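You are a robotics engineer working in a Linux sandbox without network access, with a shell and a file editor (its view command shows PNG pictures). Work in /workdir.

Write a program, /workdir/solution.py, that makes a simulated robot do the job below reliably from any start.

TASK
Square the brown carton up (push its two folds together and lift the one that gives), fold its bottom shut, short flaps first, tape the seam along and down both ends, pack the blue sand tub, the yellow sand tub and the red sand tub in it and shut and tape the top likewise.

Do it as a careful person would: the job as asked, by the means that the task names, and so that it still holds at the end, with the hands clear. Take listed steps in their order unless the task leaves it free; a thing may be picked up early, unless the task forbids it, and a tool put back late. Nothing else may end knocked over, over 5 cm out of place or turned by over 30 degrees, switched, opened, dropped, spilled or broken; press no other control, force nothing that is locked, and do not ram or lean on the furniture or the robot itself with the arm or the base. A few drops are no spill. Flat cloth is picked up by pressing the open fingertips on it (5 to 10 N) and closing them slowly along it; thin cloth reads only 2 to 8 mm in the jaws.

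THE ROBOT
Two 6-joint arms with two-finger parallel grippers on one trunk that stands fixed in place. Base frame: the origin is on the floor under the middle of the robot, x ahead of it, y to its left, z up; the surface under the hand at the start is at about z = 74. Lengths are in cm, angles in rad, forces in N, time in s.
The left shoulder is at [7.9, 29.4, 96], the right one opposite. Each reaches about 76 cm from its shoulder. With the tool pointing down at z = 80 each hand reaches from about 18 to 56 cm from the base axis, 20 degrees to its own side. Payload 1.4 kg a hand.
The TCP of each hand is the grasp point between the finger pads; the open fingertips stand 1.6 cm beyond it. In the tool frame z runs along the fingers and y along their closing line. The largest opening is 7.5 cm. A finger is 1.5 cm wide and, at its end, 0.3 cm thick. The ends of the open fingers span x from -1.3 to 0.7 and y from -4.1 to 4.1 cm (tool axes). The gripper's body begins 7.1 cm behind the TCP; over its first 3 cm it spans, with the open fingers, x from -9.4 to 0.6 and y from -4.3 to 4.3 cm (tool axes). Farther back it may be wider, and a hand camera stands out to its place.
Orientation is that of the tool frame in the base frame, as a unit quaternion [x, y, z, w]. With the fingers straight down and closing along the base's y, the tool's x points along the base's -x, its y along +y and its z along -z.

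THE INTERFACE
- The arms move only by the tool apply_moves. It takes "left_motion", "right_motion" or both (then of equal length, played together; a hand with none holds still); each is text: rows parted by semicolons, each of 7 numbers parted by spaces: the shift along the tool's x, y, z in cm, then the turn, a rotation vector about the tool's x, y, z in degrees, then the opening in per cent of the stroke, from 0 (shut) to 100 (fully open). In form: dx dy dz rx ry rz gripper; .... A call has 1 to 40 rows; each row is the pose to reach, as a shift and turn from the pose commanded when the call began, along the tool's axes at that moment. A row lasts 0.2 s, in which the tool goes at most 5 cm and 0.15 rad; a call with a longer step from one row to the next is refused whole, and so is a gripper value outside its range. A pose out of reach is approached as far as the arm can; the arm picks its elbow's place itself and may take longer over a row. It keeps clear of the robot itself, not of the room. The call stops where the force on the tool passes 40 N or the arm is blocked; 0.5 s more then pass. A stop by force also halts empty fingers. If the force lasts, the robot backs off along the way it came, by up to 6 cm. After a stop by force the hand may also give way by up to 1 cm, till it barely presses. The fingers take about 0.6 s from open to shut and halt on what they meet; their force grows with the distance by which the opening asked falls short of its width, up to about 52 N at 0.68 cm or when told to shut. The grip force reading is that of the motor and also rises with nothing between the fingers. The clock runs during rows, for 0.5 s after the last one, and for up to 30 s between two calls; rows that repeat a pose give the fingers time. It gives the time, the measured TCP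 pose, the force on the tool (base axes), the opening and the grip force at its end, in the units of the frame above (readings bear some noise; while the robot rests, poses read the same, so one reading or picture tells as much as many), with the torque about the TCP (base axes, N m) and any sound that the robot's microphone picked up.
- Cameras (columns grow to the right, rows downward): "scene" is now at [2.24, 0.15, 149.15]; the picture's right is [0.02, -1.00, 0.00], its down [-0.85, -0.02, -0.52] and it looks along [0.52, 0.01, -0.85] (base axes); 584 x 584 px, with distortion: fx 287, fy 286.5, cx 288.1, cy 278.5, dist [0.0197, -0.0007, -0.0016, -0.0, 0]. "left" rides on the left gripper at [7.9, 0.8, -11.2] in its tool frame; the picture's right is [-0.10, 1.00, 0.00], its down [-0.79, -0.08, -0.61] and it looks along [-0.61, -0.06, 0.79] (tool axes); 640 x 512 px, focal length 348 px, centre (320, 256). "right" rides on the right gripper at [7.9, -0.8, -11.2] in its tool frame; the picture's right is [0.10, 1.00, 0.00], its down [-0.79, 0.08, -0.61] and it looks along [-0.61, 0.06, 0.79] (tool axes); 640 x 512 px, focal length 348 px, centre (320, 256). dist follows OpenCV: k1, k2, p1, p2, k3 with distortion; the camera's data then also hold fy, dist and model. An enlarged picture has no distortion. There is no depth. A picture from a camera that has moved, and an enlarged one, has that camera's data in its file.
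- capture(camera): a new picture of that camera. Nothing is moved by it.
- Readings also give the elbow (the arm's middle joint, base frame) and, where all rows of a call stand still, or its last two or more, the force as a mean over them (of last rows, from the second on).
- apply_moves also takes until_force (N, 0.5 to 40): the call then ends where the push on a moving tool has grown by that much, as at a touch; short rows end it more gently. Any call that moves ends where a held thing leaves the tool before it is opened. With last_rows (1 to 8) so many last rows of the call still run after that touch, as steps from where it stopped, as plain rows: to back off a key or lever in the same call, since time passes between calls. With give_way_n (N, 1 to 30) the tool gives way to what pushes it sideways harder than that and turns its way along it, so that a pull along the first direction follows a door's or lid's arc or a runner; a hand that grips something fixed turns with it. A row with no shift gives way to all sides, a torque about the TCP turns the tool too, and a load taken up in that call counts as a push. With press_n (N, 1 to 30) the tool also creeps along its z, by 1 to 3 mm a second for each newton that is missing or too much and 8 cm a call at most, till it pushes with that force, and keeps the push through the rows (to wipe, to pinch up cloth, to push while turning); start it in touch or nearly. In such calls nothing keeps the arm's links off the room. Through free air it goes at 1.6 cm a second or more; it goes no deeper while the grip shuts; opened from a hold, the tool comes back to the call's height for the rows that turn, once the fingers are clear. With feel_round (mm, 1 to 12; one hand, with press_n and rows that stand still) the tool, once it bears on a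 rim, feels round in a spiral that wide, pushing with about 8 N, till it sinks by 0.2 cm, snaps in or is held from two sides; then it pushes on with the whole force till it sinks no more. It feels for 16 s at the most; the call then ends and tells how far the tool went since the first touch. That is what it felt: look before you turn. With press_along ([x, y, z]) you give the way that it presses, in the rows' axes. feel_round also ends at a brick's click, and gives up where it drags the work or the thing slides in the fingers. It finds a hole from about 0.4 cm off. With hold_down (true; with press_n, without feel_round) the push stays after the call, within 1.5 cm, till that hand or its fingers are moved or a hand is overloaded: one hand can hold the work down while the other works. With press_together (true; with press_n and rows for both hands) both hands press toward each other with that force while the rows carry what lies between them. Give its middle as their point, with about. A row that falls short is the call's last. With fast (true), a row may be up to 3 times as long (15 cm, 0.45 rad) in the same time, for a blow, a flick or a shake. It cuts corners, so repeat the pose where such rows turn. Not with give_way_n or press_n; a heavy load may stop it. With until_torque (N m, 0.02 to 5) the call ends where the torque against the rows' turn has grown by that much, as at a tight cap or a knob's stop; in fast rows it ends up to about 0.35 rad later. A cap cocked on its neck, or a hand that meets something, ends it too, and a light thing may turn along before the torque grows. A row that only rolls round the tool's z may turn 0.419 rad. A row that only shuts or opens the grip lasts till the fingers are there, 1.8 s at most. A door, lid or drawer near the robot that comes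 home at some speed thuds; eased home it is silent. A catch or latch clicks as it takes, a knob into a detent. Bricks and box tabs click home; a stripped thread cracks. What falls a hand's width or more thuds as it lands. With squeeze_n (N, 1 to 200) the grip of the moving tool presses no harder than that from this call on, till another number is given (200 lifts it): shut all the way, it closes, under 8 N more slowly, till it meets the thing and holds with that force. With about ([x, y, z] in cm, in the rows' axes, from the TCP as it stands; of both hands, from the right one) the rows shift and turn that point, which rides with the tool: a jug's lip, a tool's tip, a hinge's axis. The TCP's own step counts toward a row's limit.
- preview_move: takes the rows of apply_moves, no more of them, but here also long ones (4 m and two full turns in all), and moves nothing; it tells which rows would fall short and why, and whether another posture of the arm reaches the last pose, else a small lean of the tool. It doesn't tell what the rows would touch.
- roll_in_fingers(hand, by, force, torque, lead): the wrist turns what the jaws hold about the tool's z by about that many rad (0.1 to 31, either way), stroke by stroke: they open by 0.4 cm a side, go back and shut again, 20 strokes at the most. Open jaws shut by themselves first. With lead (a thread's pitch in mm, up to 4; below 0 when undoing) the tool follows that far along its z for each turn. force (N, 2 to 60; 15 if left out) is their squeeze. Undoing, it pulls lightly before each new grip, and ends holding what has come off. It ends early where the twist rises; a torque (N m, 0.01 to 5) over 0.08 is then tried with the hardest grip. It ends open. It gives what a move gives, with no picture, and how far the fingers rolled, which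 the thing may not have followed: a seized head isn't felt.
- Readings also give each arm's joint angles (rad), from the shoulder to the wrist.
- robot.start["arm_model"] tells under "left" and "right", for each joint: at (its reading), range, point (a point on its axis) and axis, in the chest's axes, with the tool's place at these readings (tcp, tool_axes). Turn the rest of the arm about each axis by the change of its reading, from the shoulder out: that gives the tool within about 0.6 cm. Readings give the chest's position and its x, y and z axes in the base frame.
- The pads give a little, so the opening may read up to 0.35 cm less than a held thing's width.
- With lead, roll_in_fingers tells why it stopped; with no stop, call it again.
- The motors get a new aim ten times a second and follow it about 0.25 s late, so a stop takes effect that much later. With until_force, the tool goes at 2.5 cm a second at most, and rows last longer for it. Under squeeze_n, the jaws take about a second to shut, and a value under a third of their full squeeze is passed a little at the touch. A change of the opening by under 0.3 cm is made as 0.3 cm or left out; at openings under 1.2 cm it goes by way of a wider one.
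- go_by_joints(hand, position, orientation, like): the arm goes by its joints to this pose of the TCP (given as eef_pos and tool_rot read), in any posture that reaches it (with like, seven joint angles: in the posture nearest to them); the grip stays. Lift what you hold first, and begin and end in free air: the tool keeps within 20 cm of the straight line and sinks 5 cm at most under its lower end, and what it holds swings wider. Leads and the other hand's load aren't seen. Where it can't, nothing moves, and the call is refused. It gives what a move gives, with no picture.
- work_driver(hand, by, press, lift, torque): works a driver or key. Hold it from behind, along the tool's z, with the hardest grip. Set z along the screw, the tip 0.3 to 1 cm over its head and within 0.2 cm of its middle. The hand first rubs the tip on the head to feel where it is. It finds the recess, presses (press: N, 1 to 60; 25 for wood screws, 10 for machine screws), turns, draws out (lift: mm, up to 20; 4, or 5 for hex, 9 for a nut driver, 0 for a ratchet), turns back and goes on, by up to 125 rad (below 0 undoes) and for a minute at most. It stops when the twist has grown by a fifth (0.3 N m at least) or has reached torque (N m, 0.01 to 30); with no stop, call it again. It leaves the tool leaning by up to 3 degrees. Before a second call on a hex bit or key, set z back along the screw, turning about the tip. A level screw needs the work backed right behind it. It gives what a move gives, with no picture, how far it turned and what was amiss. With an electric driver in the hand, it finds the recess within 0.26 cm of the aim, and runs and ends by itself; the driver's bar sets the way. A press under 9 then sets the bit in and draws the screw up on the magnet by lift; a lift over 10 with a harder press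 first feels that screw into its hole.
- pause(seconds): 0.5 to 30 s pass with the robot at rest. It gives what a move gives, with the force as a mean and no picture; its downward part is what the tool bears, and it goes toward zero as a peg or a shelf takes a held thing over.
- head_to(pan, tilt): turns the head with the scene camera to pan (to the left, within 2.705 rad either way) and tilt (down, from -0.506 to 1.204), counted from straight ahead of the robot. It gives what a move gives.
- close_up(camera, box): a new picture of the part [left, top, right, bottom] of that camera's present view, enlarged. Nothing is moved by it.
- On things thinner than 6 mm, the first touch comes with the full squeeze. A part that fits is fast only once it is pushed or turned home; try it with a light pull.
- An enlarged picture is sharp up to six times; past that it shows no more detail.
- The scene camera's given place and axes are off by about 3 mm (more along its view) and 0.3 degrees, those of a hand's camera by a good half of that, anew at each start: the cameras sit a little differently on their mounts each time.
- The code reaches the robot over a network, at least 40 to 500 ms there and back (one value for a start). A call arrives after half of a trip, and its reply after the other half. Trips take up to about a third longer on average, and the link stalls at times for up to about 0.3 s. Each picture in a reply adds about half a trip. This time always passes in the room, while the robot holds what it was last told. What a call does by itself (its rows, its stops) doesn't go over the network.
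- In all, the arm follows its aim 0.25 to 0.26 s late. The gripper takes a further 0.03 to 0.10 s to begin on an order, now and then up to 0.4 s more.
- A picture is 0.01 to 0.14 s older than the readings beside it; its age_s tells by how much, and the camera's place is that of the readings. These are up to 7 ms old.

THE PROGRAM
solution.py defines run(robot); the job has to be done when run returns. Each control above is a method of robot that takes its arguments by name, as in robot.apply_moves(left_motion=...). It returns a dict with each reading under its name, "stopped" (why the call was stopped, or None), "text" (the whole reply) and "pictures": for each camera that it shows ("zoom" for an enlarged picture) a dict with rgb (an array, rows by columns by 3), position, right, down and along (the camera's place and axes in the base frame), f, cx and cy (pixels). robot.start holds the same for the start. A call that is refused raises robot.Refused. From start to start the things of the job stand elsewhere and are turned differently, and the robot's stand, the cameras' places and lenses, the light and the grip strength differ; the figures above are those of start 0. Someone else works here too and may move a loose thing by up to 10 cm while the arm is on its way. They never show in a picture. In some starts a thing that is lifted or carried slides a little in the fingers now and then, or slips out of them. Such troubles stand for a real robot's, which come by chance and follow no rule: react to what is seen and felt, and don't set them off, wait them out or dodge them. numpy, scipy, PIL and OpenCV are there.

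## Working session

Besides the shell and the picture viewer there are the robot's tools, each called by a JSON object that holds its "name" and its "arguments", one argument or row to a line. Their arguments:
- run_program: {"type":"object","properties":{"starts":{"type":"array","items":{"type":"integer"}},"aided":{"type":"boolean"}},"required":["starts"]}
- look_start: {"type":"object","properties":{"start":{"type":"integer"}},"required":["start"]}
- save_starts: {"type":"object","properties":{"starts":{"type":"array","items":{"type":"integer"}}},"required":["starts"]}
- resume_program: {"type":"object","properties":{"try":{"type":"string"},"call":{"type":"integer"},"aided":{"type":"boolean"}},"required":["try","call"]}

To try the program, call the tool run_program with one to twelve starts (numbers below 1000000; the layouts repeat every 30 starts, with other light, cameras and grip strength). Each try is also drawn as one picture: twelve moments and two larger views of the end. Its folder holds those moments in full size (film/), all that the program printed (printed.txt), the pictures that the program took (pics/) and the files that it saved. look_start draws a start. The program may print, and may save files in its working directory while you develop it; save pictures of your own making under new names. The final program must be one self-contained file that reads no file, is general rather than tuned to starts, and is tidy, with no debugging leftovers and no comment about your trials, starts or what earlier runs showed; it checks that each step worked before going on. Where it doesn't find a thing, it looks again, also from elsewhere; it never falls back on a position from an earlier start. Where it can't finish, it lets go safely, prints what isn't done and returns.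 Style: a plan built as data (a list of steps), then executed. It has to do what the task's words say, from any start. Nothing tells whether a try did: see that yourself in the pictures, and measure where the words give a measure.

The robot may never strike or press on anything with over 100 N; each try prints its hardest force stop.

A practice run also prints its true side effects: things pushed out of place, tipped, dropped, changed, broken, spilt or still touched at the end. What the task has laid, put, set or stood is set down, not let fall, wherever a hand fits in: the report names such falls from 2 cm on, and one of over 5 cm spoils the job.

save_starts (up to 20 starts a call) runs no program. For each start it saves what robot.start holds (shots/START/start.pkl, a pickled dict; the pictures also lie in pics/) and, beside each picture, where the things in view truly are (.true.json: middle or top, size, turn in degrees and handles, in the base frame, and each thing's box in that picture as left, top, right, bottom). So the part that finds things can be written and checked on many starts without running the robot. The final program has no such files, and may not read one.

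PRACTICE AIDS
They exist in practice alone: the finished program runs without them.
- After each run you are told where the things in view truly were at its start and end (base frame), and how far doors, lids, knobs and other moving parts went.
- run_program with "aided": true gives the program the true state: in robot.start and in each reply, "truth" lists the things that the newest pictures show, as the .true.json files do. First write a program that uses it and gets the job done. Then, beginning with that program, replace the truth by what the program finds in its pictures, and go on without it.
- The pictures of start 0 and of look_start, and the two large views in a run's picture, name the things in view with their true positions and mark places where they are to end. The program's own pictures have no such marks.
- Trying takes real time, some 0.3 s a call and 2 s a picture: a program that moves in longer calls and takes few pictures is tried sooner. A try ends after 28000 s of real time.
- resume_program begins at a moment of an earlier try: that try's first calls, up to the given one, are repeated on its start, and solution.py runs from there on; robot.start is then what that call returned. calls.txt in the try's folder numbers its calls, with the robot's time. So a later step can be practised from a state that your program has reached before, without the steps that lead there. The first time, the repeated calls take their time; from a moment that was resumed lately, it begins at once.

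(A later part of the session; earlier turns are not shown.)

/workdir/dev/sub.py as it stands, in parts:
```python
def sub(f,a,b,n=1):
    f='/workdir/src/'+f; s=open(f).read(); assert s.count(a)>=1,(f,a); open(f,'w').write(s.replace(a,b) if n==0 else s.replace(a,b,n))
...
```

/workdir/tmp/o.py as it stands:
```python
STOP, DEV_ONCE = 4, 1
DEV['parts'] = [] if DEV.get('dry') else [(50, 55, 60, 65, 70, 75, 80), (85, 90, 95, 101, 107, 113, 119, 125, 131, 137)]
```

```bash
cd /workdir && cp tmp/final_v3.py solution.py && cp tmp/d_before_parts.py src/d_carton.py && cat src/d_carton.py
```

```text
# ---------------------------------------------------------------- squaring and standing the carton

def lies_in_place(job, place, distance, angle):
    box = see_box(job)
    return norm((box.centre - place.centre)[:2]) < distance and abs(box.yaw - place.yaw) < angle


def flat_is_in_place(job):
    """A carton that gapes has to be pressed flat again, or the finger would pass under its fold."""
    return job.stance != FLAT or lies_in_place(job, job.flat, 2.2, 6) and job.carton[3] < 9


# Tilts and rolls at which a finger bears with its rough end or back, not with its smooth edge.
GRIPPING_LEANS = ((25, 0), (33, 0), (45, -85), (52, -80), (56, -70))


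def slide_flat(job):
    """Press a fingertip of each hand on the flat carton, and draw it to the place where it is squared."""
    if flat_is_in_place(job):
        return
    rig, flat = job.rig, job.box
    rig.left.point = rig.right.point = TIP
    grips = {hand: (on_flat(job, flat, hand) - flat.centre) @ turn(Z, flat.yaw) for hand in HANDS}
    leans = {}

    def place(hand, share):
        centre, yaw = (a + share * (b - a) for a, b in zip(flat, job.flat))
        return centre + turn(Z, yaw) @ grips[hand]

    def tip(hand, share, above=0.0, push=0.0, drag=0.0):
        at, onward = place(hand, share), place(hand, share + 0.1) - place(hand, share - 0.1)
        R = lean(heading(at - rig.arms[hand].points[0]), *leans[hand])
        return Way(at + above * Z, R, 0, drag * onward / max(norm(onward), 0.4) - push * Z)

    for hand, arm in rig.arms.items():
        for leans[hand] in GRIPPING_LEANS:
            if arm.ease([tip(hand, share, above) for share in (0, 1) for above in (0, 4)]) > 0.18:
                break
        log('   lean', hand, leans[hand], arm.ease([tip(hand, share, above) for share in (0, 1) for above in (0, 4)]))  #DEV
        rig.travel(arm, tip(hand, 0, 4))
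    confirm_box(job)
    rig.move(**{hand: [tip(hand, 0), tip(hand, 0, 0, 7)] for hand in HANDS}, step=0.5)
    rig.follow(only=X + Y, **{hand: [tip(hand, share, 0, 7, 1.5) for share in (0.2, 0.4, 0.6, 0.8, 1, 1)] for hand in HANDS})
    rig.move(**{hand: [Way(arm.at(), force=NO_PUSH), Way(arm.at() + 4 * Z)] for hand, arm in rig.arms.items()})
    job.expect(box=job.flat)
    park(job)


def pin_flat(job, place, s, n):
    """Slide the left fingertips onto the rim by which the lower layer juts out, and press that down."""
    rig, arm = job.rig, job.rig.left
    place = level(place, rig.feel(arm, place + 0.7 * Z))
    log('   HEIGHT 0.6')  #DEV
    rig.follow(only=Z, left=[Way(place + ahead * n + 0.6 * Z, force=NO_PUSH) for ahead in (0, 0, 0.6, 1.2, 1.8, 2.4)])
    rig.move(left=Way(place + 3.2 * n - 0.9 * Z), step=0.5)
    landing = arm.at()
    if (landing - place)[2] > 0.7:
        raise Trouble('the left finger has missed the rim of the lower layer')
    rig.move(left=Way(landing, force=1.5 * n - 2.7 * s - 10 * Z))
    log('   PIN', f1(landing - place), f1(arm.at() - landing))  #DEV
    if (arm.at() - landing)[2] < -1.1:
        raise Trouble('the left finger slipped off the flat carton')


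def is_opening(job, skew):
    """Whether the walls part as the fold is lifted. If not, the hand would shove the flat carton across the table."""
    view, colours, hidden = glance(job, job.rig.blocks['carton'].centre, 26)
    values, _ = fit_outline(view, carton_evidence(job, view, colours, hidden),
                            lambda values: carton_shape(LYING, np.r_[values, 0, 0, 0, 0]), [np.r_[job.carton[:3], skew]], (1, 1, 4, 4))
    log('   OPENING', f1(values - np.r_[job.carton[:3], skew]), 'misfit %.2f' % _); angles()  #DEV
    return values[3] > 0.7 * skew


def square(job):
    """Hold the flat carton down, push its right fold toward the left one and lift it.

    The creases spring back, so the walls are taken well past upright.
    """
    rig, flat = job.rig, see_box(job)
    middle, s, n = level(flat.centre, TABLE), flat.s, flat.n
    rig.left.point, rig.right.point = TIP_EDGE, vec(0, -3.75, 1.6)
    pin, fold = middle - 1.5 * s - 14.5 * n, middle - 27.2 * s - 1.5 * n
    R_left = max((turn(s, -38) @ lean(flat.yaw - 180, tilt) for tilt in (25, 30, 35, 40)),
                 key=lambda R: min(0.9, rig.left.elbow(Way(pin + 3.2 * n, R))))
    log('   ELBOW %.2f' % rig.left.elbow(Way(pin + 3.2 * n, R_left)), f1(R_left[:, 2] * 10))  #DEV
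    R_right = turn(n, 40) @ turn(s, -27) @ lean(flat.yaw - 90)
    rig.travel(rig.left, Way(pin + 6 * Z, R_left, 0))
    rig.travel(rig.right, Way(fold + 6 * Z, R_right, 100))
    confirm_box(job)
    rig.move(left=Way(pin + Z), right=Way(fold + Z), step=2)
    fold = level(fold, rig.feel(rig.right, fold + 0.7 * Z))
    rig.move(right=Way(fold - 0.3 * Z, force=NO_PUSH))
    pin_flat(job, pin, s, n)
    rig.move(right=Way(fold + 1.7 * s + 0.2 * Z, force=4 * s), step=0.7)
    angles()  #DEV
    if (rig.right.at() - rig.right.goal()) @ s > 1.2:
        raise Trouble('the flat carton slid from under the left finger')
    hinge = middle - HALF_LENGTH * s + 0.5 * Z - 1.5 * n
    rig.right.point = vec(0, -3.75, 1.2)

    def arc(angle, radius, push):
        out = sin(angle) * Z - cos(angle) * s
        R = R_right @ turn(Y, 15 * np.clip((angle - 70) / 50, 0, 1))
        return Way(hinge + radius * out, R, force=-push * out * max(0, 1 - angle / 90))

    if DEV.get('pins') and DEV['pins'].pop(0): rig.move(left=Way(rig.left.at() - 2.5 * n + 0.6 * Z, force=NO_PUSH))  #DEV
    rig.move(right=[arc(a, 14.5, 4) for a in range(5, 46, 5)], step=1.5)
    if DEV.get('offs') and DEV['offs'].pop(0): is_opening(job, 45); rig.move(right=[arc(a, 14.5, 0) for a in range(40, -1, -10)], step=1.5); raise Trouble('test')  #DEV
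    if not is_opening(job, 45):
        rig.move(right=[arc(a, 14.5, 0) for a in range(40, -1, -10)], step=1.5)
        raise Trouble('the flat carton does not open')
    rig.move(right=[arc(a, 14.5, 4) for a in range(50, 91, 5)] + [arc(a, 13.5, 4) for a in range(95, 138, 6)], step=1.5)
    angles()  #DEV
    rig.wait(6)
    rig.move(right=[arc(a, 13.5, 0) for a in range(130, 65, -10)])
    rig.move(left=[Way(force=NO_PUSH), Way(pin - 2.5 * n + 7 * Z)], right=Way(rig.right.goal() + 4 * Z - 4 * s))
    job.expect(LYING, Box(middle + n, flat.yaw))
    park(job)


def is_square(job):
    see_box(job, (FLAT, LYING))
    return job.stance == LYING and abs(job.carton[3] - 90) < 14


def pinch_board(job, arm):
    job.rig.move(**{arm.name: Way(grip=0)}, hold=2)
    if not 0.05 < arm.width < 0.7:
        raise Trouble('the %s hand has missed the flap' % arm.name)


def stand(job, stance):
    """Pinch the upper flap of the lying carton and tumble it onto its far end."""
    if job.stance == stance:
        return
    rig, arm, box, bench = job.rig, job.rig.right, see_box(job), job.bench
    foot = FLAP + 0.15 if stance == BOTTOM_UP else BOARD
    hinge = box.centre - HALF_HEIGHT * box.n + (HALF_WIDTH + BOARD / 2) * Z
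    arm.point = TCP

    def pinch(hinge, tilt, yaw):
        R = lean(yaw - 90, tilt, 90)
        return Way(hinge - 5.5 * R[:, 2] - 5 * toward(yaw), R)

    def tumbled(angle, short=2.0, above=-0.3):
        lever = (HALF_WIDTH + SIDE + BOARD / 2) * Z - (2 * HALF_HEIGHT + foot) * bench.n
        return bench.centre - (SIDE + short) * bench.n + above * Z + turn(bench.s, angle) @ lever

    take = pinch(hinge, 60, box.yaw)
    before = hinge - 6 * box.n - 5 * box.s + Z
    rig.travel(arm, Way(before - 3.5 * box.n + 3 * Z, take.R, 100))
    confirm_box(job)
    rig.move(right=[Way(before), take], step=2)
    pinch_board(job, arm)
    rig.move(right=[pinch(hinge + 6 * Z, 60, box.yaw), pinch(tumbled(55, 2, 3), 20, bench.yaw)], step=2)
    rig.move(right=[pinch(tumbled(a), tilt, bench.yaw) for a, tilt in ((55, 20), (65, 20), (75, 20), (83, 22), (90, 25))]
             + [pinch(tumbled(90, 0, 0), 25, bench.yaw)], step=1.5)
    rig.move(right=Way(grip=60), hold=1)
    rig.move(right=Way(arm.goal() - 6 * arm.aim[1][:, 2]))
    job.expect(stance, bench)
    park(job, 'right')


def is_standing(job, stance):
    see_box(job, (stance, LYING if stance == BOTTOM_UP else LYING_TAPED))
    return job.stance == stance


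# ---------------------------------------------------------------- folding the flaps

def on_flap(box, inward, angle, radius, off):
    """A point on the flap that folds toward inward: so far from its crease, and so far off its outer face."""
    long = abs(inward @ box.n) > 0.5
    crease = box.rim - (HALF_WIDTH + BOARD / 2) * inward if long else box.rim - BOARD * Z - (HALF_LENGTH + BOARD / 2) * inward
    return crease + radius * (sin(angle) * inward + cos(angle) * Z) + off * (sin(angle) * Z - cos(angle) * inward)


def folding_push(inward, angle, radius, stiffness, lag=0):
    """The push that a crease of this stiffness (N m / rad) takes; it yields from about 52 degrees on."""
    size = stiffness * math.radians(np.clip(angle, 0, 52)) / radius * 100
    return size * (cos(angle - lag) * inward - sin(angle - lag) * Z)


def pinch_long_flap(box, flap, along, tilt, angle, radius, grip, force):
    """The left hand's place on the near or the far long flap."""
    side = 1 if flap == FAR else -1
    R = turn(box.s, -side * angle) @ lean(box.yaw - 180, tilt)
    return Way(on_flap(box, -side * box.n, angle, radius, 0) + along * box.s, R, grip, force)


def spread(job):
    """Bend both long flaps outward, so that the short ones can pass between them."""
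    rig, box = job.rig, see_box(job)
    s, n = box.s, box.n
    rig.left.point, rig.right.point = TCP, TIP
    farthest = [on_flap(box, -n, *pose, -0.6) + 4.5 * s for pose in ((20, 10.5), (-35, 6))]
    R_right = max((lean(azimuth, tilt) for tilt in (38, 44) for azimuth in (55, 48, 41)),
                  key=lambda R: rig.right.ease([Way(place, R) for place in farthest]))

    def pinch(angle, radius=6.0, grip=0, stiffness=0.0):
        return pinch_long_flap(box, NEAR, 6.5, 55, angle, radius, grip, folding_push(-n, -angle, radius, stiffness))

    def tip(angle, radius=6.0, stiffness=0.0):
        return Way(on_flap(box, -n, angle, radius, -0.6) + 4.5 * s, R_right, 0, folding_push(n, -angle, radius, stiffness))

    rig.travel(rig.left, pinch(-10, 12, 50))
    confirm_box(job)
    rig.move(left=[pinch(0, 9, 50), pinch(0, 6, 50)], step=2)
    pinch_board(job, rig.left)
    rig.travel(rig.right, tip(20, 10.5))
    rig.move(right=tip(22, 6.5), step=2.5)
    sweep = range(10, -36, -5)
    rig.move(left=[pinch(min(0, a), stiffness=0.45) for a in sweep], right=[tip(a, stiffness=0.5) for a in sweep], step=1, hold=6)
    angles()  #DEV
    rig.move(left=[pinch(-20), pinch(-8), pinch(-8)], right=[tip(-20), tip(20), tip(20, 10.5)], step=2)
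    rig.move(left=[pinch(-8, 6, 50), pinch(-8, 6, 50), pinch(-10, 11, 50)], step=2)
    job.expect(flaps=(-11, -8, *job.flaps[LEFT:]))
    park(job)


def is_spread(job):
    see_box(job, scan=(NEAR, FAR))
    return job.flaps[:LEFT].max() < 3


def fold_short_flaps(job):
    """Push both short flaps in at once, well past shut or down to the tubs, so that they stay down."""
    rig, box = job.rig, see_box(job)
    deepest = 150 if job.stance == BOTTOM_UP else 120
    inward = dict(left=-box.s, right=box.s)
    rig.left.point = rig.right.point = TIP

    def tip(hand, extra, angle, radius, stiffness):
        first, last = dict(left=(lean(box.yaw - 155, 42 + extra), lean(box.yaw - 135, 40 + extra / 3)),
                           right=(lean(55 - extra, 40), lean(box.yaw - 45, 28 + extra / 2)))[hand]
        R = blend(first, last, np.clip((angle - 50) / 60, 0, 1))
        return Way(on_flap(box, inward[hand], angle, radius, 0.8), R, 0, folding_push(inward[hand], angle, radius, stiffness, 12))

    def tips(*poses):
        return {hand: [tip(hand, extras[hand], *pose) for pose in poses] for hand in HANDS}

    farthest = ((-35, 7.5, 0), (10, 7, 0), (50, 6, 0), (80, 8, 0), (110, 8, 0))
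    extras = {hand: max(range(0, 21, 4), key=lambda extra: arm.ease([tip(hand, extra, *pose) for pose in farthest]))
              for hand, arm in rig.arms.items()}
    log('   extras', extras)  #DEV
    for hand, (way,) in tips((-35, 7.5, 0)).items():
        rig.travel(rig.arms[hand], way)
    confirm_box(job)
    rig.move(**tips((-20, 6.6, 0)))
    rig.follow(**tips(*[(a, 6.0, 0.4) for a in range(0, deepest + 1, 10)]))
    angles()  #DEV
    rig.wait(10)
    rig.move(**tips((110, 6.2, 0.2), (85, 6.2, 0), (30, 7, 0), (-35, 7.5, 0)))
    job.expect(flaps=(*job.flaps[:LEFT], 82, 82))
    park(job)


def short_flaps_are_folded(job):
    see_box(job, scan=(LEFT, RIGHT))
    return job.flaps[LEFT:].min() > 62


def tuck_short_flaps(job, box, pinch):
    """Hold both short flaps down with the open right hand, while the left one draws the near flap over them."""
    rig, s, n = job.rig, box.s, box.n
    R = lean(box.yaw, 26, 90)
    rig.right.point = TIP + 3.9 * np.sign(R[:, 1] @ s) * Y
    spot = box.rim + 5.2 * s - 1.6 * n - 1.2 * Z
    above = Way(spot + 14 * Z - 5 * s + 2 * n, turn(s, -20) @ R, 100)
    between = Way(spot + 7 * Z - 2 * s + 0.5 * n, turn(s, -4) @ R)
    rig.travel(rig.right, above)
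    rig.move(right=[between, Way(spot + 3.5 * Z, R), Way(spot, force=-5 * Z)], step=1.5)
    angles()  #DEV
    rig.move(left=pinch(34, 0, 2), swing=0.06)
    angles()  #DEV
    rig.move(right=[Way(spot + 3 * Z, force=NO_PUSH), between, above], step=2)


def fold_long_flap(job, flap):
    """Pinch a long flap by its left end, and keep it folded till its crease has set.

    The second flap is held nearer to its crease, so that the fingers pass the edge of the first.
    """
    rig, arm, box = job.rig, job.rig.left, see_box(job)
    along, radius = (9.5, 4.8) if job.flaps[NEAR + FAR - flap] > 20 else (9.0, 6.2)

    def pinch(angle, grip=0, push=0.0, back=0.0):
        way = pinch_long_flap(box, flap, along, 76, angle, radius, grip, -push * Z)
        return way._replace(p=way.p - back * way.R[:, 2])

    first = max(-5, job.flaps[flap])
    arm.point = TCP
    rig.travel(arm, pinch(first, 55, 0, 7))
    confirm_box(job)
    rig.move(left=pinch(first, 55), step=2)
    pinch_board(job, arm)
    if job.stance == UPRIGHT and job.flaps[:LEFT].max() < 20:
        tuck_short_flaps(job, box, pinch)
        first = 34
    rig.move(left=[pinch(angle, 0, 5) for angle in (0, 15, 30, 45, 60, 75, 84) if angle > first], swing=0.06)
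    rig.wait(8)
    angles()  #DEV
    rig.move(left=[pinch(60, 0, 3), pinch(50), pinch(50, 40), pinch(50, 40), pinch(50, 40, 0, 7)], step=2)
    job.flaps[flap] = 46
    job.expect(flaps=(*job.flaps[:LEFT], 88, 88))
    park(job)


def long_flap_is_folded(job, flap):
    see_box(job, scan=(NEAR, FAR))
    return job.flaps[flap] > 33


# ---------------------------------------------------------------- turning the carton

TAPING_YAW = 131


def carry(job, route, axes):
    """Squeeze the carton's end walls between the two shut hands and take it along a route.

    The route yields the middle between the hands, the yaw and the hands' pitch; axes gives both tools' axes for these two.
    """
    rig, squeeze = job.rig, 5
    rig.left.point = rig.right.point = TIP
    walls = [END + 0.2, END + 0.2]

    def hands(middle, yaw, pitch, gap=0.0, push=0.0, back=0.0):
        return [Way(middle + (wall + gap) * out - back * R[:, 2], R, 0, -push * out)
                for wall, out, R in zip(walls, (toward(yaw), -toward(yaw)), axes(yaw, pitch))]

    def go(*poses, **pace):
        rig.move(*map(list, zip(*poses)), **pace)

    def away(middle, yaw, pitch):
        return hands(middle, yaw, pitch, 2.5, 0, 5)

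    pose = next(route)
    for arm, way in zip(rig.arms.values(), away(*pose)):
        rig.travel(arm, way)
    confirm_box(job)
    go(hands(*pose, 2.5), hands(*pose), hands(*pose, 0, squeeze), step=1.5, hold=2)
    walls[:] = [(arm.at() - pose[0]) @ toward(pose[1]) * side for arm, side in zip(rig.arms.values(), (1, -1))]
    log('   WALLS', np.round(walls, 1))  #DEV
    if abs(sum(walls) - 2 * END) > 3.5:
        raise Trouble('the hands have missed the end walls')
    go(hands(*pose, 0, squeeze))
    for onward in route:
        count = max(1, int(max(abs(onward[1] - pose[1]), abs(onward[2] - pose[2])) / 8))
        stages = [[a + (b - a) * k / count for a, b in zip(pose, onward)] for k in range(1, count + 1)]
        go(*[hands(*stage, 0, squeeze) for stage in stages], step=1.2, swing=0.08)
        carton_fit()  #DEV
        pose = onward
    go(hands(*pose), hands(*pose, 2.5), away(*pose), step=2)


def is_turned(job, place):
    return lies_in_place(job, getattr(job, place), 3, 6)


def swivel(job, place):
    """Slide and turn the carton on the table. It slips between the fingers, so what it lags is looked at and made up for."""
    def axes(yaw, pitch):
        s = toward(yaw)
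        return lean(yaw - 170, 45, -90), turn(s, -pitch) @ frame(sin(9) * s - cos(9) * Z, toward(yaw - 90))

    def pose(box):
        return level(box.centre, job.box.centre[2] + 1) - 3 * box.n, box.yaw, np.interp(box.yaw, (90, 142), (35, 61))

    def route(goal):
        yield pose(job.box)
        yield pose(goal)
        job.expect(box=goal)
        yield pose(goal._replace(yaw=goal.yaw + np.clip(goal.yaw - see_box(job).yaw, -7, 6)))
        job.expect(box=goal)

    if not is_turned(job, place):
        carry(job, route(getattr(job, place)), axes)
        park(job)


def against_end(inward, n, splay, pitch):
    """Tool axes that put a finger's rough back on an end wall; the pitch is counted from straight down toward n."""
    return frame(sin(splay) * inward + cos(splay) * (sin(pitch) * n - cos(pitch) * Z), np.cross(Z, n))


def lay_down(job):
    """Tilt the taped carton onto its far edge, draw that edge nearer, and ease the carton over onto a long wall."""
    def axes(yaw, pitch):
        s, n = toward(yaw), toward(yaw - 90)
        return against_end(-s, n, 50, pitch), against_end(s, n, 35, pitch)

    def tilted(edge, yaw, angle, press=0.0):
        lever = turn(toward(yaw), angle) @ ((HALF_HEIGHT + FLAP - 1) * Z - (SIDE + 3) * toward(yaw - 90))
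        return edge + lever - press * Z, yaw, 58 - 0.35 * angle

    box = see_box(job)
    goal = vec(max(51, job.bench.centre[0] + 1), job.bench.centre[1], TABLE)
    first, last = level(box.centre + SIDE * box.n, TABLE), goal - 7 * X
    route = [tilted(first, box.yaw, 0), tilted(first, box.yaw, 18), tilted(last, 90, 22)]
    route += [tilted(last, 90, angle, 0.7) for angle in (35, 48, 60, 72)] + [(goal - X + (SIDE + 3.3) * Z, 90, 35)]
    carry(job, iter(route), axes)
    job.expect(LYING_TAPED, Box(goal + 5 * X, 90), (0, 0, 0, 0))
    park(job)


def is_laid_down(job):
    """Standing, the carton has the same outline either way up; only the tape tells which way it is."""
    job.flaps[:] = 0
    see_box(job, (LYING_TAPED, UPRIGHT))
    if job.stance == UPRIGHT:
        job.expect(BOTTOM_UP, flaps=(90, 90, 90, 90))
        if tape_cover(job)[0] < 0.6:
            job.expect(UPRIGHT, flaps=(0, 0, 0, 0))
    return job.stance != BOTTOM_UP
```

```bash
cd /workdir && cat dev/final.sh dev/mk.sh && wc -l src/*.py && diff -r tmp/src_v3 src | head -150
```

```text
#!/bin/bash
# final build: no dev lines
cd /workdir; cat src/a_base.py src/b_things.py src/c_see.py src/c_true.py src/c_work.py src/d_carton.py src/e_pack.py src/e_tape.py src/f_plan.py | grep -v '#DEV' > ${1:-solution.py}
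python3 -m py_compile ${1:-solution.py} && wc -l ${1:-solution.py}
python3 - ${1:-solution.py} <<'P'
import ast,sys,re,builtins,collections
src=open(sys.argv[1]).read(); tree=ast.parse(src)
loads=collections.Counter(n.id for n in ast.walk(tree) if isinstance(n,ast.Name) and isinstance(n.ctx,ast.Load))
attrs=collections.Counter(n.attr for n in ast.walk(tree) if isinstance(n,ast.Attribute) and isinstance(n.ctx,ast.Load))
top=set()
for n in tree.body:
    if isinstance(n,(ast.FunctionDef,ast.ClassDef)): top.add(n.name)
    elif isinstance(n,ast.Assign):
        for t in n.targets:
            top|={m.id for m in ast.walk(t) if isinstance(m,ast.Name) and isinstance(m.ctx,ast.Store)}
    elif isinstance(n,(ast.Import,ast.ImportFrom)): top|={(a.asname or a.name) for a in n.names}
print('unused top:',sorted(t for t in top if not loads[t] and t!='run'))
print('unused methods:',[m.name for c in tree.body if isinstance(c,ast.ClassDef) for m in c.body if isinstance(m,ast.FunctionDef) and not attrs[m.name] and m.name!='__init__'])
print('unused attrs:',sorted({n.attr for n in ast.walk(tree) if isinstance(n,ast.Attribute) and isinstance(n.ctx,ast.Store) and not attrs[n.attr]}))
stores={n.id for n in ast.walk(tree) if isinstance(n,ast.Name) and isinstance(n.ctx,ast.Store)}|{a.arg for n in ast.walk(tree) if isinstance(n,ast.arguments) for a in n.args+n.kwonlyargs+[x for x in (n.vararg,n.kwarg) if x]}|{n.name for n in ast.walk(tree) if isinstance(n,(ast.FunctionDef,ast.ExceptHandler))}
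print('undefined:',sorted(n for n in loads if n not in top|stores and not hasattr(builtins,n)))
for f in ast.walk(tree):
    if isinstance(f,ast.FunctionDef):
        l={n.id for n in ast.walk(f) if isinstance(n,ast.Name) and isinstance(n.ctx,ast.Load)}
        s={n.id for n in ast.walk(f) if isinstance(n,ast.Name) and isinstance(n.ctx,ast.Store)}|{a.arg for a in f.args.args}
        u=s-l-{'_','self'}
        if u: print('unused in',f.name,u)
print('longest',max(map(len,src.split('\n'))), 'over 140:',sum(len(l)>140 for l in src.split('\n')))
P
#!/bin/bash
# usage: [R=018:mark] [N=lines] dev/mk.sh extra files...   (dev build + dry run)
cd /workdir; cat src/a_base.py src/dev.py src/b_things.py src/c_*.py src/d_carton.py src/e_*.py src/f_plan.py src/t_truth.py src/z_dev.py "$@" > solution.py 2>/dev/null
if [ -n "$R" ]; then python3 - "$R" <<'P'
import sys,glob,pickle
t,m=sys.argv[1].split(':')
d=sorted(glob.glob('runs/%s*'%t))[0]
tm,st=pickle.load(open('%s/state_%s.pkl'%(d,m),'rb'))
calls=[l.split() for l in open(d+'/calls.txt') if l.split() and l.split()[0].isdigit()]
c=[int(l[0]) for l in calls if float(l[1])<=tm+0.051][-1]
open('solution.py','a').write('\nRESUME = %r\nRESUME_AT = %r\n'%(st,m))
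print('resume try',d[5:],'call',c)
P
fi
python3 -m py_compile solution.py
./py dev/dry.py 2>&1 | cut -c1-400 | tail -${N:-2}
   544 src/a_base.py
    57 src/b_things.py
   212 src/c_see.py
    83 src/c_true.py
   340 src/c_work.py
   417 src/d_carton.py
   107 src/dev.py
   198 src/e_pack.py
   369 src/e_tape.py
   118 src/f_plan.py
    61 src/t_truth.py
     3 src/z_dev.py
  2509 total
diff -r tmp/src_v3/a_base.py src/a_base.py
211a212,215
>     def elbow(self, way):
>         """How far the elbow is bent at a waypoint. A stretched arm keeps its height badly."""
>         return self.solve(way.p - way.R @ self.point, way.R)[0][2]
> 
diff -r tmp/src_v3/d_carton.py src/d_carton.py
11c11,12
<     return job.stance != FLAT or lies_in_place(job, job.flat, 2.2, 6)
---
>     """A carton that gapes has to be pressed flat again, or the finger would pass under its fold."""
>     return job.stance != FLAT or lies_in_place(job, job.flat, 2.2, 6) and job.carton[3] < 9
53,55c54,57
<     place = level(place, rig.feel(arm, place + 0.7 * Z) + 0.3)
<     rig.follow(only=Z, left=[Way(place + ahead * n, force=NO_PUSH) for ahead in (0, 0, 0.6, 1.2, 1.8, 2.4)])
<     rig.move(left=Way(place + 3.2 * n - 1.2 * Z), step=0.5)
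---
>     place = level(place, rig.feel(arm, place + 0.7 * Z))
>     log('   HEIGHT 0.6')  #DEV
>     rig.follow(only=Z, left=[Way(place + ahead * n + 0.6 * Z, force=NO_PUSH) for ahead in (0, 0, 0.6, 1.2, 1.8, 2.4)])
>     rig.move(left=Way(place + 3.2 * n - 0.9 * Z), step=0.5)
64a67,75
> def is_opening(job, skew):
>     """Whether the walls part as the fold is lifted. If not, the hand would shove the flat carton across the table."""
>     view, colours, hidden = glance(job, job.rig.blocks['carton'].centre, 26)
>     values, _ = fit_outline(view, carton_evidence(job, view, colours, hidden),
>                             lambda values: carton_shape(LYING, np.r_[values, 0, 0, 0, 0]), [np.r_[job.carton[:3], skew]], (1, 1, 4, 4))
>     log('   OPENING', f1(values - np.r_[job.carton[:3], skew]), 'misfit %.2f' % _); angles()  #DEV
>     return values[3] > 0.7 * skew
> 
> 
72,73d82
<     R_left = turn(s, -38) @ lean(flat.yaw - 180, 25)
<     R_right = turn(n, 40) @ turn(s, -27) @ lean(flat.yaw - 90)
75a85,88
>     R_left = max((turn(s, -38) @ lean(flat.yaw - 180, tilt) for tilt in (25, 30, 35, 40)),
>                  key=lambda R: min(0.9, rig.left.elbow(Way(pin + 3.2 * n, R))))
>     log('   ELBOW %.2f' % rig.left.elbow(Way(pin + 3.2 * n, R_left)), f1(R_left[:, 2] * 10))  #DEV
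>     R_right = turn(n, 40) @ turn(s, -27) @ lean(flat.yaw - 90)
95c108,114
<     rig.move(right=[arc(a, 14.5, 4) for a in range(5, 91, 5)] + [arc(a, 13.5, 4) for a in range(95, 138, 6)], step=1.5)
---
>     if DEV.get('pins') and DEV['pins'].pop(0): rig.move(left=Way(rig.left.at() - 2.5 * n + 0.6 * Z, force=NO_PUSH))  #DEV
>     rig.move(right=[arc(a, 14.5, 4) for a in range(5, 46, 5)], step=1.5)
>     if DEV.get('offs') and DEV['offs'].pop(0): is_opening(job, 45); rig.move(right=[arc(a, 14.5, 0) for a in range(40, -1, -10)], step=1.5); raise Trouble('test')  #DEV
>     if not is_opening(job, 45):
>         rig.move(right=[arc(a, 14.5, 0) for a in range(40, -1, -10)], step=1.5)
>         raise Trouble('the flat carton does not open')
>     rig.move(right=[arc(a, 14.5, 4) for a in range(50, 91, 5)] + [arc(a, 13.5, 4) for a in range(95, 138, 6)], step=1.5)
```

```bash
cd /workdir && cat > tmp/e.py <<'E'
from sub import *
sub('d_carton.py', "force=-push * out * max(0, 1 - angle / 90))", "force=-push * out * (1 - angle / 150))")
E
PYTHONPATH=dev ./py tmp/e.py; printf "STOP, DEV_ONCE = 4, 4\n" > tmp/o.py && dev/mk.sh tmp/o.py; cat tmp/pins2.py; cat src/f_plan.py
```

```text
   margin 0.35 
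DRY OK arms gap 3.5 time 64 cpu 0.7
import glob,re,sys
for f in sorted(glob.glob('runs/%s*/log.txt'%sys.argv[1])):
    L=open(f).read().split('\n')
    print('###',f)
    for i,l in enumerate(L):
        if l.startswith('   HEIGHT'):
            j=next(k for k in range(i,len(L)) if L[k].startswith('TROUBLE') or L[k].startswith('==') or k==len(L)-1)
            before=[x for x in L[:i] if 'ANG' in x][-1]
            box=[x for x in L[:i] if 'BOX' in x][-1]
            seg=L[i:j+1]
            z=[re.findall(r'miss \(\S+ \S+ (\S+)\)',x)[0] for x in seg if x.startswith('   F l')]
            print(l.strip(),'lw',re.findall(r'lw=(\S+)',before)[0],'lbf',re.findall(r'lbf=(\S+)',before)[0],'err',re.findall(r'err (\(.*?\))',box)[:1],' '.join(z[-4:]),[x.strip() for x in seg if 'PIN' in x],[x.strip()[:35] for x in seg if 'OPENING' in x],L[j][:40])


# ---------------------------------------------------------------- the plan

Step = namedtuple('Step', 'name action check details back', defaults=(None, (), 0))
Step.__doc__ = 'Action and check take the job and the details; a step that fails is tried again from so many steps back.'
ATTEMPTS = 4


def closing(end):
    return [
        Step('spread the long %s flaps' % end, spread, is_spread),
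        Step('fold the short %s flaps' % end, fold_short_flaps, short_flaps_are_folded, back=1),
        Step('fold the near %s flap' % end, fold_long_flap, long_flap_is_folded, (NEAR,)),
        Step('fold the far %s flap' % end, fold_long_flap, long_flap_is_folded, (FAR,)),
        Step('lay the gun ready for the %s' % end, move_gun, gun_lies_at, ('gun_rest',)),
        Step('turn the carton for taping its %s' % end, swivel, is_turned, ('taping',)),
        Step('tape the %s' % end, tape, is_taped, back=2),
        Step('leave the gun clear of the %s' % end, move_gun, gun_lies_at, ('gun_rest',)),
    ]


PLAN = [
    Step('find the things', survey),
    *[Step('calibrate the %s arm' % hand, calibrate, None, (hand,)) for hand in HANDS],
    Step('slide the flat carton into reach', slide_flat, flat_is_in_place),
    Step('square the carton', square, is_square, back=1),
    Step('stand the carton bottom up', stand, is_standing, (BOTTOM_UP,)),
    *closing('bottom'),
    Step('turn the carton back', swivel, is_turned, ('bench',)),
    Step('lay the carton down', lay_down, is_laid_down, back=1),
    Step('stand the carton upright', stand, is_standing, (UPRIGHT,)),
    closing('top')[0],
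    *[Step('pack the %s tub' % colour, pack, is_packed, (colour,)) for colour in COLOURS],
    *closing('top')[1:],
    Step('put the gun back', move_gun, gun_lies_at, ('gun_home',)),
]


def back_off(job, arm, push):
    """Let go of any flap, and draw the hand back against its last push and out of the work."""
    def go(*ways):
        job.rig.move(**{arm.name: list(ways)}, step=1.3)

    def clearance():
        return min(block.gap(arm.balls(arm.q)).min() for block in job.rig.blocks.values())

    if arm.width < 1.2:
        arm.release()
    away = Z if arm.put_back else unit(0.8 * Z - arm.aim[1][:, 2])
    if 0.05 < arm.width < 0.7:
        away = -arm.aim[1][:, 2]
        go(Way(arm.at(), None, 40, NO_PUSH), Way(), Way(), Way())
    elif push.any():
        go(Way(arm.at() - 0.35 * push, force=NO_PUSH))
    elif not arm.put_back and arm.grip < 1 < arm.width:
        go(Way(grip=100), Way(), Way(), Way())
    for _ in range(8):
        if clearance() > (0.5 if arm.put_back else 2):
            break
        go(Way(arm.goal() + 2.5 * away))


def recover(job):
    """Stop both pushes at once, draw the hands back, set down what they hold and park them, as far as each can be done."""
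    if job.box:
        job.expect(flaps=(*np.minimum(job.flaps[:LEFT], 50), *job.flaps[LEFT:]))
    arms = job.rig.arms.values()
    moves = [partial(job.rig.move, **{arm.name: Way(arm.at(), force=NO_PUSH) for arm in arms})]
    moves += [partial(back_off, job, arm, arm.last_push) for arm in arms]
    moves += [move for arm in arms for move in (lambda arm=arm: arm.put_back and arm.put_back(), partial(park, job, arm.name))]
    for move in moves:
        try:
            move()
        except Trouble as trouble:
            print('While recovering:', trouble)
            log('   RECOVER', trouble)  #DEV


def attempt(job, step):
    """Do a step and check it. A step that was cut short may have had its effect all the same."""
    done = True
    job.rig.left.slack = job.rig.right.slack = SLACK
    try:
        step.action(job, *step.details)
    except Trouble as trouble:
        print('Trouble with "%s": %s.' % (step.name, trouble))
        dev_trouble(trouble)  #DEV
        recover(job)
        done = False
    try:
        return step.check(job, *step.details) if step.check else done
    except Trouble as trouble:
        print('Cannot check "%s": %s.' % (step.name, trouble))
        dev_trouble(trouble)  #DEV
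        return False


def run(robot):
    job = Job(robot)
    failures = [0] * len(PLAN)
    k = 0
    k = resume(job)  #DEV
    while k < len(PLAN):
        log('==', k, PLAN[k].name)  #DEV
        if attempt(job, PLAN[k]):
            if mark(job, k): return  #DEV
            k += 1
            continue
        failures[k] += 1
        log('FAILED', k, PLAN[k].name)  #DEV
        if DEV_ONCE and sum(failures) >= DEV_ONCE: return  #DEV
        if failures[k] == ATTEMPTS:
            recover(job)
            print('Not done: %s.' % '; '.join(step.name for step in PLAN[k:]))
            return
        k -= PLAN[k].back
    print('The carton is packed and taped.')
```

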